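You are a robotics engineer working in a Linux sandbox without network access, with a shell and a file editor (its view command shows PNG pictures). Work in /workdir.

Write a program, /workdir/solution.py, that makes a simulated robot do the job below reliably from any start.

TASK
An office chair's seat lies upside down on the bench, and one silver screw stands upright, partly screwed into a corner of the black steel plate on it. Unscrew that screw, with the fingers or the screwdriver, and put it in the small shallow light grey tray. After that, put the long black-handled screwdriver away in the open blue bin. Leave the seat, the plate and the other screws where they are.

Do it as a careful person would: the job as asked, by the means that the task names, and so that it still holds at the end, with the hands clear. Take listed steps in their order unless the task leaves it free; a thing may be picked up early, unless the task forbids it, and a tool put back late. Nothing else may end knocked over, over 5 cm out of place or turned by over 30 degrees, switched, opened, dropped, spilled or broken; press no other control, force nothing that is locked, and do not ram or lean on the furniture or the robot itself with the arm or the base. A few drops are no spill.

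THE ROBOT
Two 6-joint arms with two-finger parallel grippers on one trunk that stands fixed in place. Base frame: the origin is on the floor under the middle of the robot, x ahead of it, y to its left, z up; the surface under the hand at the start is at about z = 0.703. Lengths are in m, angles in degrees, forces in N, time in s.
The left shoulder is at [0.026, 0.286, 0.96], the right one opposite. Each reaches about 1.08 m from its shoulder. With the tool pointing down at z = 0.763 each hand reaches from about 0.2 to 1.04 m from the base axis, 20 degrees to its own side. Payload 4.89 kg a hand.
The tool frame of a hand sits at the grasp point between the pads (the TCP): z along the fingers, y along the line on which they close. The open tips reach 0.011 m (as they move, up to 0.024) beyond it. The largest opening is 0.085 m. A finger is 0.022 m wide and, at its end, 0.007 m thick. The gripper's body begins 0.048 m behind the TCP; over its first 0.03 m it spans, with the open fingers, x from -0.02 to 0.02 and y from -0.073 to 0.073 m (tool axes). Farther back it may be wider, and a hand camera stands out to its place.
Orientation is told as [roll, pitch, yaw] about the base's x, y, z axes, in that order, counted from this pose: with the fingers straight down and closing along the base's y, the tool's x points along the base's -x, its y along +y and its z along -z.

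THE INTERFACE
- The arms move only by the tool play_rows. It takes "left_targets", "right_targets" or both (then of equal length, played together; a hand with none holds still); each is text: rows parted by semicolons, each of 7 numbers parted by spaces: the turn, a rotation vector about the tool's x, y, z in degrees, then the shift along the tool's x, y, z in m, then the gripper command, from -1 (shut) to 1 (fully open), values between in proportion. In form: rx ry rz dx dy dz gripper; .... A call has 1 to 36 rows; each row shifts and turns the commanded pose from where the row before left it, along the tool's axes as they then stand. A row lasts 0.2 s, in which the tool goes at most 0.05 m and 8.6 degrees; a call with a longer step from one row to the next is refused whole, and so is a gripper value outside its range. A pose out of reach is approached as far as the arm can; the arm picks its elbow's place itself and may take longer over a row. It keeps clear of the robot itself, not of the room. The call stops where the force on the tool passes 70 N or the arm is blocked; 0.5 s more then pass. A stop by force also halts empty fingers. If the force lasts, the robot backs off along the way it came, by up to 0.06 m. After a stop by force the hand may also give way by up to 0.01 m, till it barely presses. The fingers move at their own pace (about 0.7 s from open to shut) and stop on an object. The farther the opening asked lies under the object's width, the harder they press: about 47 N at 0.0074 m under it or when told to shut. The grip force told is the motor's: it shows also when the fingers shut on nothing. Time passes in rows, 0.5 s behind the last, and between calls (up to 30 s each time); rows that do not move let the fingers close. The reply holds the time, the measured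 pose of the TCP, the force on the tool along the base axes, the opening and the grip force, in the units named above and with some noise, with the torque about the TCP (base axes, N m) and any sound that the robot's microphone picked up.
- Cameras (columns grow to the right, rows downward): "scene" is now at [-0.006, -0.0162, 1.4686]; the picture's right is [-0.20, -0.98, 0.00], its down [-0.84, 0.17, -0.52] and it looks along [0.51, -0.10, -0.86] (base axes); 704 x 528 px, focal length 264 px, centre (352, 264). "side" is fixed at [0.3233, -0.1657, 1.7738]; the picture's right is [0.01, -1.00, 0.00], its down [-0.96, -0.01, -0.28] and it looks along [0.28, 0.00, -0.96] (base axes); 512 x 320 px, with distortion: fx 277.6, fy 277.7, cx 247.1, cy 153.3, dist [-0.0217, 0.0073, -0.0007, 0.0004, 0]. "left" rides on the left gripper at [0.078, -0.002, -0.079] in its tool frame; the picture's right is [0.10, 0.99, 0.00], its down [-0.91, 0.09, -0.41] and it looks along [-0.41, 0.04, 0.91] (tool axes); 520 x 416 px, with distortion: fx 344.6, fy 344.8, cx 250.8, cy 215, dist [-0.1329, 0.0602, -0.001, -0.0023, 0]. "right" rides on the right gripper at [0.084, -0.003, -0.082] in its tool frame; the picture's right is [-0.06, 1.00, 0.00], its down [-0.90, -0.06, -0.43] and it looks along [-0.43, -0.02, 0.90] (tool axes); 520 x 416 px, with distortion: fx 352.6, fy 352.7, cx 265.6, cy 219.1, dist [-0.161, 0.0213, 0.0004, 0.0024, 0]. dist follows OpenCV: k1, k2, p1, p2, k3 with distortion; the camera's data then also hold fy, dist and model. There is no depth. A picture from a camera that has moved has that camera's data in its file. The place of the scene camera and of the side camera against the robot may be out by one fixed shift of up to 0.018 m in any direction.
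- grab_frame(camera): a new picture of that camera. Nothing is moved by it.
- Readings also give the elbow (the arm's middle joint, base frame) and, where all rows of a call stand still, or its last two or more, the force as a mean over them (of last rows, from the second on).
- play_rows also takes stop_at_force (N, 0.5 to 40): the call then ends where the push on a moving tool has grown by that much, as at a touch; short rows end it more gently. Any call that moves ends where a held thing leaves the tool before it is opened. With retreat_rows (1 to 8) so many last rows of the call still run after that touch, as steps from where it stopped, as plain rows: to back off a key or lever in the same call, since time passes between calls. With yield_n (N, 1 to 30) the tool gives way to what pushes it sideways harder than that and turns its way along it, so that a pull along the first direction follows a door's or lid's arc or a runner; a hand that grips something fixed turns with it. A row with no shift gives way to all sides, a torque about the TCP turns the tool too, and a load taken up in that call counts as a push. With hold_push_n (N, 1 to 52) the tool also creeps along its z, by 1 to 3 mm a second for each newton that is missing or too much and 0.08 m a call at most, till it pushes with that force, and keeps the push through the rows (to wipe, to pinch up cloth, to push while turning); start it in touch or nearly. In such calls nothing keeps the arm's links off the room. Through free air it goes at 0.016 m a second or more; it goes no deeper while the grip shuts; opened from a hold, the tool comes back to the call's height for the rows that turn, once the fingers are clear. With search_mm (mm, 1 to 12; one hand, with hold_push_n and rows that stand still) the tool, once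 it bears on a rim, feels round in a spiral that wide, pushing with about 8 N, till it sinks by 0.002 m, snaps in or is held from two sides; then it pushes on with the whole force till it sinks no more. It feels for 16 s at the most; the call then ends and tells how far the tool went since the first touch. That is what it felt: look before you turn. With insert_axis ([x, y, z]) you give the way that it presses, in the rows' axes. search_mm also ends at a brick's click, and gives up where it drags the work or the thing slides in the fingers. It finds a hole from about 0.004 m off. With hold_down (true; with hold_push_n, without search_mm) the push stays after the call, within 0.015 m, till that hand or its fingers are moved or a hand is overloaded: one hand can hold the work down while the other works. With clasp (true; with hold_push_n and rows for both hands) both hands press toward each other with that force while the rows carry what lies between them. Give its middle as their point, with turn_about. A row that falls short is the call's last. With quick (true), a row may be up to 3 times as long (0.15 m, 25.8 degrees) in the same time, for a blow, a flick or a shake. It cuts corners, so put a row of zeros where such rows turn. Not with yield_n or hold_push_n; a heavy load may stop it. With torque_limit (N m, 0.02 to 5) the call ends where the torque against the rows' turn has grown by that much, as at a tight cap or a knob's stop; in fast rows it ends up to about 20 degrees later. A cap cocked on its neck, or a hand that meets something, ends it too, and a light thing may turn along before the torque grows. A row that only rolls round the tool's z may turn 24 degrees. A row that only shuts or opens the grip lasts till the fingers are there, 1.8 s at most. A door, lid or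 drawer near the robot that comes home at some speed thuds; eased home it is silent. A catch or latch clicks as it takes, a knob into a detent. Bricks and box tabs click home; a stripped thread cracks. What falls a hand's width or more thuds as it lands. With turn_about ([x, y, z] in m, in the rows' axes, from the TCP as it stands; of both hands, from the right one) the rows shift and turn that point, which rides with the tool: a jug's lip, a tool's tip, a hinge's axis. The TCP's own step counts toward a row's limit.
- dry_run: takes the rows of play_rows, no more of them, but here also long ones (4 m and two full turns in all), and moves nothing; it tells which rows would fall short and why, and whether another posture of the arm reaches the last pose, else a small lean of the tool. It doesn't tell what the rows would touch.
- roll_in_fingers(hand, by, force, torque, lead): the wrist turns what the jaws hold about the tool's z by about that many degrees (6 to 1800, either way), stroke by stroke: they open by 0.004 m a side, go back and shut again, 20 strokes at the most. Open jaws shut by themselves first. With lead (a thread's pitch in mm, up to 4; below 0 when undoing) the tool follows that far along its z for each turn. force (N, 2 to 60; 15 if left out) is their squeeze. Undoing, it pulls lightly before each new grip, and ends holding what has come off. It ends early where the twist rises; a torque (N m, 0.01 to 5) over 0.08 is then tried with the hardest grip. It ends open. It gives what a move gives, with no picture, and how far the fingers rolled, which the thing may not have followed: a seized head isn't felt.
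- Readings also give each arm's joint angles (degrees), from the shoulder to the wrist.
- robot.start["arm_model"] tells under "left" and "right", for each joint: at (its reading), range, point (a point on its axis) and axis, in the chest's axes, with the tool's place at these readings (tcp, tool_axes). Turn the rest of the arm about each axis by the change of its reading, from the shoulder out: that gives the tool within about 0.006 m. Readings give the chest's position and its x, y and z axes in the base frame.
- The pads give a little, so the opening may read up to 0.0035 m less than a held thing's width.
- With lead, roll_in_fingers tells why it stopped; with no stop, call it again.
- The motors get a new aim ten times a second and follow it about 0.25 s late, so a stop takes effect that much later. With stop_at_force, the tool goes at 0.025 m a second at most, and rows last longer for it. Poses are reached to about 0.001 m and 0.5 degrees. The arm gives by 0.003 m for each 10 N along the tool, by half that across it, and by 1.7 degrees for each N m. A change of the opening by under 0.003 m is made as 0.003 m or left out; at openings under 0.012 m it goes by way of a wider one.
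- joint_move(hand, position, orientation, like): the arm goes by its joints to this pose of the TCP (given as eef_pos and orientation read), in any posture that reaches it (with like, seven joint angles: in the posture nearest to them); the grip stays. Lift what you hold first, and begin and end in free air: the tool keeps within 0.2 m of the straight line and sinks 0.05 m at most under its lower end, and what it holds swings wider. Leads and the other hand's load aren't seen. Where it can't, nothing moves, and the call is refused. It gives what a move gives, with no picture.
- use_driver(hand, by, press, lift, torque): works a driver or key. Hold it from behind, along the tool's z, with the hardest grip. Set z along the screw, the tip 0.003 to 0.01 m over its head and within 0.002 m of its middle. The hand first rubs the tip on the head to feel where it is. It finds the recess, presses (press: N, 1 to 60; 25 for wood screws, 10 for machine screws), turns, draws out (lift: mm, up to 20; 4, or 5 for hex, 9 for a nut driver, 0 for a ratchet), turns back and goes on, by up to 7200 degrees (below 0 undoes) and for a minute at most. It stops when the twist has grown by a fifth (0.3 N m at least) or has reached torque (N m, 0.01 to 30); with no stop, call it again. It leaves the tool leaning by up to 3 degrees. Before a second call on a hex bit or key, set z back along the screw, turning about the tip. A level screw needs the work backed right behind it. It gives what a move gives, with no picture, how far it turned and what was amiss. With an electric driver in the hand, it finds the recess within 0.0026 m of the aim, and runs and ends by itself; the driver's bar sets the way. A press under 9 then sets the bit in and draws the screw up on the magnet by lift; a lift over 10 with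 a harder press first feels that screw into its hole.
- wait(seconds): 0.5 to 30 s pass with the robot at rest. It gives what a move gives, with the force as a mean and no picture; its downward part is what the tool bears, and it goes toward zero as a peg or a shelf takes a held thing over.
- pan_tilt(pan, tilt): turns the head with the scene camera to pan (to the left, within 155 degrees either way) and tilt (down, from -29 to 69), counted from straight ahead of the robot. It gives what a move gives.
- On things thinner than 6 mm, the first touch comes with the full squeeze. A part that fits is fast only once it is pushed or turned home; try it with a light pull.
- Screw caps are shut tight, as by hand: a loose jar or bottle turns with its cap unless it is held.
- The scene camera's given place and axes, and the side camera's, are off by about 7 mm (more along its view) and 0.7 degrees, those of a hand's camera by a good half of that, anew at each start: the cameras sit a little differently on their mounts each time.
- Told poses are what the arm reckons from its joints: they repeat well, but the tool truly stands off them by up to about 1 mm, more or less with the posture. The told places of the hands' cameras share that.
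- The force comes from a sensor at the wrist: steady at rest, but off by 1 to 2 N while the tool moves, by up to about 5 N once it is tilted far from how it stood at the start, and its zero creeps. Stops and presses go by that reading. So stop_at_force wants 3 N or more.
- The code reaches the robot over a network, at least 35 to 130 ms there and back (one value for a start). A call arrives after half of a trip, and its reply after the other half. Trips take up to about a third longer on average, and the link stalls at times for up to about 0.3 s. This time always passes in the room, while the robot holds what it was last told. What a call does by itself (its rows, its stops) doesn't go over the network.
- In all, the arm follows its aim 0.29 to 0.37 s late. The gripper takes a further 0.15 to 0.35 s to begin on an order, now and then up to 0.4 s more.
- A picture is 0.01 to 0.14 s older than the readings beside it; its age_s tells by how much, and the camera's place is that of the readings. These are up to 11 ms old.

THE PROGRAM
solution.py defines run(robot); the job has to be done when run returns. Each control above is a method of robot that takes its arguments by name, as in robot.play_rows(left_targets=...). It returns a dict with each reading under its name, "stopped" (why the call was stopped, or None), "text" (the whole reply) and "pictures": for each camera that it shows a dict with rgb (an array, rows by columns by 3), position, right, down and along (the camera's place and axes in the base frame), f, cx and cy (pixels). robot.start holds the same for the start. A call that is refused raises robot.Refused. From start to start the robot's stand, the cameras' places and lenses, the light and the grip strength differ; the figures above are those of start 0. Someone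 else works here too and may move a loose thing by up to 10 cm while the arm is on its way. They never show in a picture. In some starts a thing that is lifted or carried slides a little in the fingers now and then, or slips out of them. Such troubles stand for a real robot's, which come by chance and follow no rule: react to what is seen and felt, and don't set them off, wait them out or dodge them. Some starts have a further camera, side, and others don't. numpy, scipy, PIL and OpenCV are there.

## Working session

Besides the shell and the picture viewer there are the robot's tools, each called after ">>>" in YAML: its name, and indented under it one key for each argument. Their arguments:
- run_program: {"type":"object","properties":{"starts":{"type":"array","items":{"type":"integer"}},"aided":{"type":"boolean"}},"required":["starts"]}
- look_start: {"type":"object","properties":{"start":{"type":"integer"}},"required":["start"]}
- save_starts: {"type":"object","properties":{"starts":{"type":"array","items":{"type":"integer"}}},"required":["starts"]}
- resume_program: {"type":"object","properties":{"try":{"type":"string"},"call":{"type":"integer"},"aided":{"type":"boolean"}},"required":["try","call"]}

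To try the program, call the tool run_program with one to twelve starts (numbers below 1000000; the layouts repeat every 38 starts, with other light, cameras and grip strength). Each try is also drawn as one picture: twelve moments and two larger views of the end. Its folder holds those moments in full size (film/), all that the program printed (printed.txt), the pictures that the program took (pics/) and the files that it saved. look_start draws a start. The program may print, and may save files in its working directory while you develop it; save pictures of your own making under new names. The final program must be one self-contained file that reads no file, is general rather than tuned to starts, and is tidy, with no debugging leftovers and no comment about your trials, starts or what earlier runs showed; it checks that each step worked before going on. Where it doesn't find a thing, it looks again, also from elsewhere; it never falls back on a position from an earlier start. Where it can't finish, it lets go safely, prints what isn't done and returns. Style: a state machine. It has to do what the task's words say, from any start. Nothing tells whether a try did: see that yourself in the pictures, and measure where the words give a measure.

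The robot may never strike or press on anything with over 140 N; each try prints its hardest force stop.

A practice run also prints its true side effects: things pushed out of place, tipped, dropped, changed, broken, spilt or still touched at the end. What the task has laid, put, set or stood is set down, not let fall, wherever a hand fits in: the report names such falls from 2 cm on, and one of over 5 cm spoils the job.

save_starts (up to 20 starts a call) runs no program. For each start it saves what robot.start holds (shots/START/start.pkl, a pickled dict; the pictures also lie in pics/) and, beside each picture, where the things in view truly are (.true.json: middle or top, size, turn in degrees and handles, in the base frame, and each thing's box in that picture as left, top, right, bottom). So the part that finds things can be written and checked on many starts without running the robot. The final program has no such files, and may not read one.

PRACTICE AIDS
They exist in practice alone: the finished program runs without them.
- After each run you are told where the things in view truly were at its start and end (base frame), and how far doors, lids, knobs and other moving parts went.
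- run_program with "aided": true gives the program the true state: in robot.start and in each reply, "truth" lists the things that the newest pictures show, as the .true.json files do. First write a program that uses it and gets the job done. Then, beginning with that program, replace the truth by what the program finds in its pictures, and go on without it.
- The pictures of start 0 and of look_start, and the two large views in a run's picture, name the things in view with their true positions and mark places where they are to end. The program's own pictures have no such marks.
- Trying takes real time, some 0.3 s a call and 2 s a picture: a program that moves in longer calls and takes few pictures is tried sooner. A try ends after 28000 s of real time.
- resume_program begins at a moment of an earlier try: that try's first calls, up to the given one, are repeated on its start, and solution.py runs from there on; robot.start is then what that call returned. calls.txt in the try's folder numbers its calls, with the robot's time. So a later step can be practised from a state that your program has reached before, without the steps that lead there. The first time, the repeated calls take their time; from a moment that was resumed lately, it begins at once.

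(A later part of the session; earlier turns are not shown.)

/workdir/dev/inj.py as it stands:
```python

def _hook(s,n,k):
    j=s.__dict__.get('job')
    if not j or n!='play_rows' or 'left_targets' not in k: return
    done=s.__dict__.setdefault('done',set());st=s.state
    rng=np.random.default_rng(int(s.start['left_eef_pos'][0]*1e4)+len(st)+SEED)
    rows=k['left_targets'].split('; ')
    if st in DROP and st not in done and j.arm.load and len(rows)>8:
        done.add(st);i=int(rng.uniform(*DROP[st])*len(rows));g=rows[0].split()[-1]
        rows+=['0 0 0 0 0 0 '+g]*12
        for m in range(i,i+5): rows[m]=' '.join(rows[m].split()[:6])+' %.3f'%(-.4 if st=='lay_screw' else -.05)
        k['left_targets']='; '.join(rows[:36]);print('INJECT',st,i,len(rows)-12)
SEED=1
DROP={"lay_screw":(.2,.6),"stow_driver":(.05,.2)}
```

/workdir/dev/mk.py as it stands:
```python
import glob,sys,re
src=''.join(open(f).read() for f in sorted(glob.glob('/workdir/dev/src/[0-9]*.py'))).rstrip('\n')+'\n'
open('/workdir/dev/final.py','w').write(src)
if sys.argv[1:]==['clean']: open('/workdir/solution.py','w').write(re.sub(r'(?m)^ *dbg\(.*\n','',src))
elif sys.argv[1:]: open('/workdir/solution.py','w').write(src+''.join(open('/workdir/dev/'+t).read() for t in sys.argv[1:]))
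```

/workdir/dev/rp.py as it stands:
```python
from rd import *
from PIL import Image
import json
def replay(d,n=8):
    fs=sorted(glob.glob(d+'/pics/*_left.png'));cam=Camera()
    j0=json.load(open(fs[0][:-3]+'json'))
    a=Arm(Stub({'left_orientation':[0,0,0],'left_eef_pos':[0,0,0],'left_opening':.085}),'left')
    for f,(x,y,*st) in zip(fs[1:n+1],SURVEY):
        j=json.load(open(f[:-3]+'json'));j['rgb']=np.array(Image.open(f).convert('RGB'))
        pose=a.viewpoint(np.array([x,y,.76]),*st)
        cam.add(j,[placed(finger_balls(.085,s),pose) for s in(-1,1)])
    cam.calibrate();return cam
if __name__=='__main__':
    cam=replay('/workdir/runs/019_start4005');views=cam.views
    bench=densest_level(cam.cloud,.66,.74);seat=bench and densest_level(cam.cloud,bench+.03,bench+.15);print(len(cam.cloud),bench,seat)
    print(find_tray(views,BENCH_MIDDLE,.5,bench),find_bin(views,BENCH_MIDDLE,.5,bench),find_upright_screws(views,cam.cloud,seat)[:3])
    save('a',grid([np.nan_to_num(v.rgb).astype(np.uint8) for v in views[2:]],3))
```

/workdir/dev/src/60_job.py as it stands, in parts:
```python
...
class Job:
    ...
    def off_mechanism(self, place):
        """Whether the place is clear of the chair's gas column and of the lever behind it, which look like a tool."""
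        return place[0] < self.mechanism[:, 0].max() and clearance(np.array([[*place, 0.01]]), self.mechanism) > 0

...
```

```bash
cd /workdir/dev && sed -i 's/\[\[\*place, 0.01\]\]/[[*place, 0.015]]/' src/60_job.py && python mk.py clean && python lint.py && diff -r src src_bak4 | head -40 && time python sv.py 2>&1 | cut -c1-250 | tail -30
```

```text
1170 lines; dbg 0
diff -r src/30_see.py src_bak4/30_see.py
99c99
<     """For each patch that lies wholly in the grid, the box round it and the share of that box that it spans."""
---
>     """For each patch that lies wholly in the grid, the box that encloses it and the share of that box it fills."""
108c108
<             yield box, cv2.contourArea(cv2.convexHull(contour)) / (length * width)
---
>             yield box, cv2.contourArea(contour) / (length * width)
diff -r src/60_job.py src_bak4/60_job.py
99c99
<     def grasp_pose(self, point, depth, yaw, opening, posts, roll=30):
---
>     def grasp_pose(self, point, depth, yaw, opening, posts):
106c106
<         attitudes = itertools.starmap(attitude, itertools.product(yaws, (0, -15, 15, 30), range(-roll, roll + 1, 10)))
---
>         attitudes = itertools.starmap(attitude, itertools.product(yaws, (0, -15, 15, 30), range(-30, 31, 10)))
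109,111c109,111
<     def off_mechanism(self, place):
<         """Whether the place is clear of the chair's gas column and of the lever behind it, which look like a tool."""
<         return place[0] < self.mechanism[:, 0].max() and clearance(np.array([[*place, 0.015]]), self.mechanism) > 0
---
>     def before_column(self, place):
>         """Whether the place is nearer than the gas column, behind which the chair's own lever looks like a tool."""
>         return place[0] < self.mechanism[:, 0].max()
333c333
<         pose = self.grasp_pose(point, FINGERTIP - 0.003, yaw_of(tip - head), 0.024, posts, roll=10)
---
>         pose = self.grasp_pose(point, FINGERTIP - 0.003, yaw_of(tip - head), 0.024, posts)
375c375
<         self.candidates = [(middle, yaw) for _, middle, yaw in matches if self.off_mechanism(middle)]
---
>         self.candidates = [(middle, yaw) for _, middle, yaw in matches if self.before_column(middle)]
388c388
<             if score > 0.33 and self.off_mechanism(middle):
---
>             if score > 0.33 and self.before_column(middle):
018_start194 [ 0.74 -0.07] [0.45 0.03] (np.float64(0.97), np.float64(1.13)) 8 1.0 [(False, 0.94, 0.9, array([ 0.6 , -0.32]))] 2.034295 1.0478864 0.42632594158730275 0.05973578843655019
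018_start197 [ 0.7  -0.16] [ 0.47 -0.05] (np.float64(1.1), np.float64(1.12)) 8 1.0 [(False, 0.7, 0.52, array([ 0.54, -0.07]))] 1.9433199 1.0919504 0.4491265007810653 0.06618117427915209
018_start199 [ 0.76 -0.2 ] [ 0.5  -0.08] (np.float64(1.08), np.float64(1.03)) 7 0.99 [(False, 0.76, 0.53, array([0.89, 0.18]))] 1.6869652 1.1369908 0.2818678465263203 0.06522279912370245
018_start200 [ 0.7  -0.12] [ 0.45 -0.05] (np.float64(1.08), np.float64(1.06)) 7 0.99 [(False, 0.75, 0.5, array([0.78, 0.23])), (False, 0.73, 0.45, array([0.36, 0.12]))] 2.1800032 1.1899414 0.35312208590146715 0.06693724550290821
018_start201 [ 0.73 -0.07] [ 0.46 -0.01] (np.float64(1.02), np.float64(1.0)) 7 1.0 [(False, 0.75, 0.55, array([0.85, 0.11]))] 2.06733 0.99036455 0.370512229439763 0.06969343225103954
019_start1038 [ 0.69 -0.24] [ 0.43 -0.1 ] (np.float64(0.94), np.float64(1.07)) 7 1.0 [(False, 0.8, 0.5, array([ 0.85, -0.08]))] 1.8183692 1.1229596 0.380649429357903 0.04695565358569592
019_start11004 [ 0.73 -0.03] [0.43 0.01] (np.float64(0.99), np.float64(1.11)) 6 1.0 [(False, 0.74, 0.51, array([0.83, 0.15])), (False, 0.85, 0.48, array([1.05, 0.01]))] 2.2551365 1.2811782 0.3977670146878318 0.06151094989339071
019_start12031 [ 0.75 -0.19] [ 0.5  -0.05] (np.float64(0.97), np.float64(1.02)) 8 1.0 [(False, 0.75, 0.51, array([ 1.01, -0.03])), (False, 0.79, 0.5, array([ 0.89, -0.05])), (False, 0.72, 0.56, array([ 0.55, -0.07]))] 1.7614084 1.1619824 0.3780555304
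019_start4005 [ 0.69 -0.2 ] [ 0.44 -0.11] (np.float64(1.09), np.float64(1.15)) 4 1.0 [(False, 0.84, 0.64, array([ 0.41, -0.12]))] 1.9598626 1.2999034 0.37374906699081434 0.05665628711726601
019_start5032 [ 0.73 -0.11] [ 0.45 -0.06] (np.float64(0.99), np.float64(1.12)) 8 1.0 [(False, 0.76, 0.67, array([0.21, 0.16]))] 2.010624 0.99725634 0.37856481943964454 0.058333461532375494
019_start6021 [ 0.68 -0.28] [ 0.41 -0.16] (np.float64(1.04), np.float64(1.07)) 8 1.0 [(False, 0.94, 0.91, array([0.58, 0.16]))] 1.849492 1.1318166 0.39807397441365877 0.0831098288902096
019_start7010 [ 0.69 -0.13] [ 0.43 -0.01] (np.float64(1.0), np.float64(1.11)) 6 1.0 [(False, 0.73, 0.68, array([1.03, 0.45])), (False, 0.75, 0.47, array([ 0.4 , -0.01]))] 2.0137863 0.95562124 0.37295496250022336 0.060897765477815335
019_start8037 [ 0.72 -0.21] [ 0.47 -0.13] (np.float64(0.97), np.float64(1.09)) 6 0.98 [(False, 0.77, 0.51, array([ 0.87, -0.06])), (False, 0.77, 0.47, array([ 0.99, -0.15]))] 1.8931113 1.1793915 0.487494811440387 0.07497575592219523
019_start9026 [ 0.71 -0.14] [ 0.46 -0.08] (np.float64(0.94), np.float64(1.08)) 7 1.0 [(False, 0.78, 0.52, array([0.77, 0.24]))] 1.9212669 0.954788 0.39431124777594717 0.06929434867923365
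020_start13018 [ 0.73 -0.03] [0.43 0.01] (np.float64(1.01), np.float64(1.13)) 7 0.99 [(False, 0.82, 0.51, array([0.2 , 0.37])), (False, 0.76, 0.59, array([0.75, 0.34]))] 2.138968 1.0004138 0.3694541853250174 0.05850421936049576
020_start14007 [ 0.75 -0.2 ] [ 0.5  -0.05] (np.float64(0.96), np.float64(1.02)) 7 1.0 [(False, 0.84, 0.5, array([1.  , 0.35])), (False, 0.83, 0.53, array([0.86, 0.17]))] 1.8576866 1.0007527 0.34265929257006067 0.0808038395341495
020_start15034 [ 0.74 -0.25] [ 0.47 -0.12] (np.float64(0.94), np.float64(1.06)) 7 0.99 [(False, 0.79, 0.46, array([0.79, 0.28])), (False, 0.79, 0.69, array([ 0.52, -0.14]))] 1.7647926 1.3955735 0.43154967473136996 0.08200256641790415
020_start16023 [ 0.66 -0.22] [ 0.42 -0.07] (np.float64(1.02), np.float64(1.11)) 5 0.99 [(False, 0.82, 0.59, array([0.8 , 0.13]))] 1.8768007 1.1659449 0.35932489070036183 0.07265996316949665
020_start18001 [ 0.7  -0.17] [ 0.47 -0.04] (np.float64(1.0), np.float64(1.03)) 6 1.0 [(False, 0.76, 0.5, array([ 1.03, -0.11]))] 2.062038 1.090571 0.4781979934671258 0.04669998629291321
020_start19028 [ 0.72 -0.14] [ 0.44 -0.04] (np.float64(1.02), np.float64(1.02)) 8 1.0 [(False, 0.88, 0.56, array([0.85, 0.05]))] 2.1366491 0.97296965 0.3598553675607763 0.053461202085514054
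020_start20017 [ 0.73 -0.2 ] [ 0.47 -0.11] (np.float64(0.96), np.float64(1.08)) 6 1.0 [(False, 0.71, 0.55, array([0.32, 0.27]))] 1.8295437 1.3257967 0.4205079045957039 0.07891247109875897
020_start21006 [ 0.73 -0.19] [ 0.47 -0.05] (np.float64(1.04), np.float64(1.02)) 8 0.99 [(False, 0.81, 0.44, array([ 0.48, -0.05]))] 1.9040838 0.9941409 0.36140568695768144 0.06296219744826279
020_start23022 [ 0.68 -0.22] [ 0.41 -0.1 ] (np.float64(1.02), np.float64(1.15)) 6 1.0 [(False, 0.76, 0.52, array([ 0.97, -0.21]))] 1.9726032 1.115722 0.48813307926090616 0.06830742536018157
020_start24011 [ 0.73 -0.1 ] [ 0.47 -0.03] (np.float64(1.02), np.float64(1.04)) 6 1.0 [(False, 0.79, 0.57, array([1.07, 0.22])), (False, 0.82, 0.54, array([0.86, 0.09])), (False, 0.72, 0.43, array([ 1.05, -0.03]))] 2.048962 1.0123258 0.41279553286177
tray [ 0.66 -0.28] [ 0.77 -0.03] bin [ 0.41 -0.16] [0.5  0.04] [0.94 1.  ] [1.1  1.25]
4 [4. 6. 7. 8. 8.]
5 [0.98 0.99 1.   1.   1.  ]
7 [1.65 1.81 1.96 2.16 2.33]
8 [0.93 0.98 1.14 1.27 1.4 ]
9 [0.28 0.36 0.38 0.45 0.5 ]
real	1m23.424s
user	2m25.657s
sys	0m6.505s
```

```bash
cd /workdir/dev && (python sv.py 2>&1 | grep -c "(True") ; sed -i 's/^DROP=.*/DROP={"lay_screw":(.2,.6)}/' inj.py && python mk.py inj.py rec.py && cat o.sh
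```

```text
0
# o.sh run start from-pattern maxlines
sed -n "/$3/,\$p" /workdir/runs/$1_start$2/out.txt | grep -v -E "turned|tray Box|bin Box|MOVED long" | sed -E 's/(\.[0-9]{3})[0-9]+/\1/g; s/[()]//g; s/  +/ /g; s/stopped in row [0-9]+ left hand: the force on the tool//; s/ [0-9]+s\]/]/; s/changed by as much as was asked; the//' | cut -c1-${5:-140} | head -${4:-30}; echo
```

>>> run_program:
  starts: [197,4005]
  aided: true

```text
start 197: the program ran to its end; ended at 334 s after 176 calls; force stops 0; side effects: none; picture: runs/022_start197/film.png
truly, at the start (base frame, m): long cross-head screwdriver middle [0.875, 0.093, 0.786], turned 4.0 degrees; blue parts bin middle [0.463, -0.058, 0.765], turned -94.0 degrees; castor wheel middle [0.638, -0.345, 0.74], turned to -0.0 degrees (shut 0.0, open 360.0); chair castor middle [0.646, -0.325, 0.722], turned -32.0 degrees; castor wheel middle [0.638, -0.347, 0.707], turned to 0.1 degrees (shut 0.0, open 360.0); castor wheel middle [0.745, -0.346, 0.74], turned to -0.0 degrees (shut 0.0, open 360.0); machine screw middle [0.671, -0.17, 0.707], turned -43.0 degrees; sponge middle [0.531, -0.436, 0.714]; chair castor middle [0.739, -0.326, 0.722], turned 8.0 degrees; machine screw middle [0.704, -0.188, 0.707], turned -40.0 degrees; screw tray middle [0.704, -0.157, 0.709], turned -101.0 degrees; machine screw middle [0.701, -0.125, 0.707], turned -160.0 degrees; castor wheel middle [0.746, -0.348, 0.707], turned to 0.1 degrees (shut 0.0, open 360.0); machine screw middle [0.727, -0.144, 0.707], turned -5.0 degrees; flat washer middle [0.765, -0.312, 0.699], turned -128.0 degrees; mobile phone middle [0.561, 0.247, 0.702], turned -9.0 degrees
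truly, at the end (base frame, m): long cross-head screwdriver middle [0.463, -0.06, 0.715], turned 24.0 degrees; blue parts bin middle [0.463, -0.058, 0.765], turned -94.0 degrees; machine screw middle [0.671, -0.17, 0.707], turned -42.0 degrees; machine screw middle [0.701, -0.125, 0.707], turned -160.0 degrees; machine screw middle [0.701, -0.163, 0.707], turned -114.0 degrees; screw tray middle [0.704, -0.157, 0.709], turned -101.0 degrees; scrubbing brush middle [0.485, -0.613, 0.74], turned -143.0 degrees; machine screw middle [0.704, -0.188, 0.707], turned -40.0 degrees; castor wheel middle [0.638, -0.345, 0.74], turned to -0.0 degrees (shut 0.0, open 360.0); machine screw middle [0.727, -0.144, 0.707], turned -5.0 degrees; chair castor middle [0.646, -0.325, 0.722], turned -32.0 degrees; castor wheel middle [0.583, -0.807, 0.801], turned to 0.0 degrees (shut 0.0, open 360.0); castor wheel middle [0.638, -0.347, 0.707], turned to 0.1 degrees (shut 0.0, open 360.0); castor wheel middle [0.616, -0.808, 0.801], turned to 0.0 degrees (shut 0.0, open 360.0); chair castor middle [0.599, -0.804, 0.78], turned -92.0 degrees; sponge middle [0.531, -0.436, 0.714]
truly, parts that move: castor wheel turns from 0 (shut) to 360 (open) degrees: -0 at the start, -0 to -0 on the way, -0 at the end; castor wheel turns from 0 (shut) to 360 (open) degrees: 0.1 at the start, 0.1 to 0.1 on the way, 0.1 at the end; castor wheel turns from 0 (shut) to 360 (open) degrees: -0 at the start, -0 to -0 on the way, -0 at the end; castor wheel turns from 0 (shut) to 360 (open) degrees: 0.1 at the start, 0.1 to 0.1 on the way, 0.1 at the end; castor wheel turns from 0 (shut) to 360 (open) degrees: 0 at the start, 0 to 0 on the way, 0 at the end; castor wheel turns from 0 (shut) to 360 (open) degrees: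 0 at the start, 0 to 0 on the way, 0 at the end; gas lift outer tube slides from 0 (shut) to 100 (open) mm: -0 at the start, -0 to -0 on the way, -0 at the end; tilt tension knob turns from 0 (shut) to 720 (open) degrees: 0 at the start, 0 to 0 on the way, 0 at the end
The job is done.

start 4005: the program ran to its end; ended at 331 s after 176 calls; force stops 0; side effects: none; picture: runs/022_start4005/film.png
truly, at the start (base frame, m): long cross-head screwdriver middle [0.866, 0.06, 0.782], turned -175.0 degrees; blue parts bin middle [0.445, -0.107, 0.759], turned -91.0 degrees; gas lift outer tube middle [0.993, 0.198, 1.085], slid to -0.0 (shut 0.0, open 0.1); tilt tension knob middle [0.907, 0.177, 0.853], turned to 0.0 degrees (shut 0.0, open 720.0); mobile phone middle [0.557, 0.209, 0.698], turned -56.0 degrees; castor wheel middle [0.624, -0.386, 0.736], turned to -0.0 degrees (shut 0.0, open 360.0); machine screw middle [0.871, 0.116, 0.779], turned -76.0 degrees
truly, at the end (base frame, m): long cross-head screwdriver middle [0.439, -0.101, 0.711], turned -144.0 degrees; blue parts bin middle [0.445, -0.107, 0.759], turned -91.0 degrees; machine screw middle [0.656, -0.218, 0.703], turned -30.0 degrees; machine screw middle [0.676, -0.167, 0.703], turned -147.0 degrees; machine screw middle [0.685, -0.203, 0.703], turned 110.0 degrees; screw tray middle [0.686, -0.198, 0.705], turned -89.0 degrees; machine screw middle [0.692, -0.228, 0.703], turned -27.0 degrees; machine screw middle [0.706, -0.181, 0.703], turned 8.0 degrees; castor wheel middle [0.624, -0.386, 0.736], turned to -0.0 degrees (shut 0.0, open 360.0); chair castor middle [0.633, -0.367, 0.718], turned -32.0 degrees; scrubbing brush middle [0.489, -0.672, 0.736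], turned -138.0 degrees; castor wheel middle [0.624, -0.388, 0.703], turned to 0.1 degrees (shut 0.0, open 360.0); castor wheel middle [0.731, -0.389, 0.736], turned to -0.0 degrees (shut 0.0, open 360.0); castor wheel middle [0.567, -0.849, 0.798], turned to 0.0 degrees (shut 0.0, open 360.0); chair castor middle [0.725, -0.368, 0.718], turned 8.0 degrees
truly, parts that move: gas lift outer tube slides from 0 (shut) to 100 (open) mm: -0 at the start, -0 to -0 on the way, -0 at the end; tilt tension knob turns from 0 (shut) to 720 (open) degrees: 0 at the start, 0 to 0 on the way, 0 at the end; castor wheel turns from 0 (shut) to 360 (open) degrees: -0 at the start, -0 to -0 on the way, -0 at the end; tilt housing turns from 0 (shut) to 10 (open) degrees: -0 at the start, -0 to -0 on the way, -0 at the end; seat height lever turns from 0 (shut) to 9 (open) degrees: -0 at the start, -0 to -0 on the way, -0 at the end; castor wheel turns from 0 (shut) to 360 (open) degrees: -0 at the start, -0 to -0 on the way, -0 at the end; castor wheel turns from 0 (shut) to 360 (open) degrees: -0 at the start, -0 to -0 on the way, -0 at the end; castor wheel turns from 0 (shut) to 360 (open) degrees: 0.1 at the start, 0.1 to 0.1 on the way, 0.1 at the end
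The job is done.
```

```bash
cd /workdir/dev && grep -c INJECT ../runs/022_*/out.txt; grep -E "SLIP|regrip|new " ../runs/022_*/out.txt | cut -c1-150; python mk.py clean && python lint.py && cp ../solution.py solution_v023.py && rm -rf src_bak5 && cp -r src src_bak5 && grep -n -E "open\(|pickle|truth|dbg|print" ../solution.py
```

```text
../runs/022_start197/out.txt:1
../runs/022_start4005/out.txt:1
../runs/022_start197/out.txt:[91 167s] SLIPPED
../runs/022_start197/out.txt:[95 171s] new 0 841 842
../runs/022_start197/out.txt:[126 237s] regrip 0.0136 -0.0003 [-0.1, -0.2, -32.4]
../runs/022_start197/out.txt:[142 266s] new 206 1079 803
../runs/022_start4005/out.txt:[91 162s] SLIPPED
../runs/022_start4005/out.txt:[95 167s] new 0 1120 1104
../runs/022_start4005/out.txt:[126 233s] regrip 0.0136 -0.0015 [-0.2, 0.1, -57.1]
../runs/022_start4005/out.txt:[141 262s] new 289 1433 1130
1170 lines; dbg 0
769:        print("Not done: " + "; ".join(self.left_to_do) if self.left_to_do else "The job is done.")
981:            footprint = np.vstack([lying, balls[undersides < undersides.min() + 0.008, :3]]) - lying[2]
982:            shifts = np.round(footprint @ turn(self.tray.yaw * UP) / -0.001).astype(int)[:, :2]
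```

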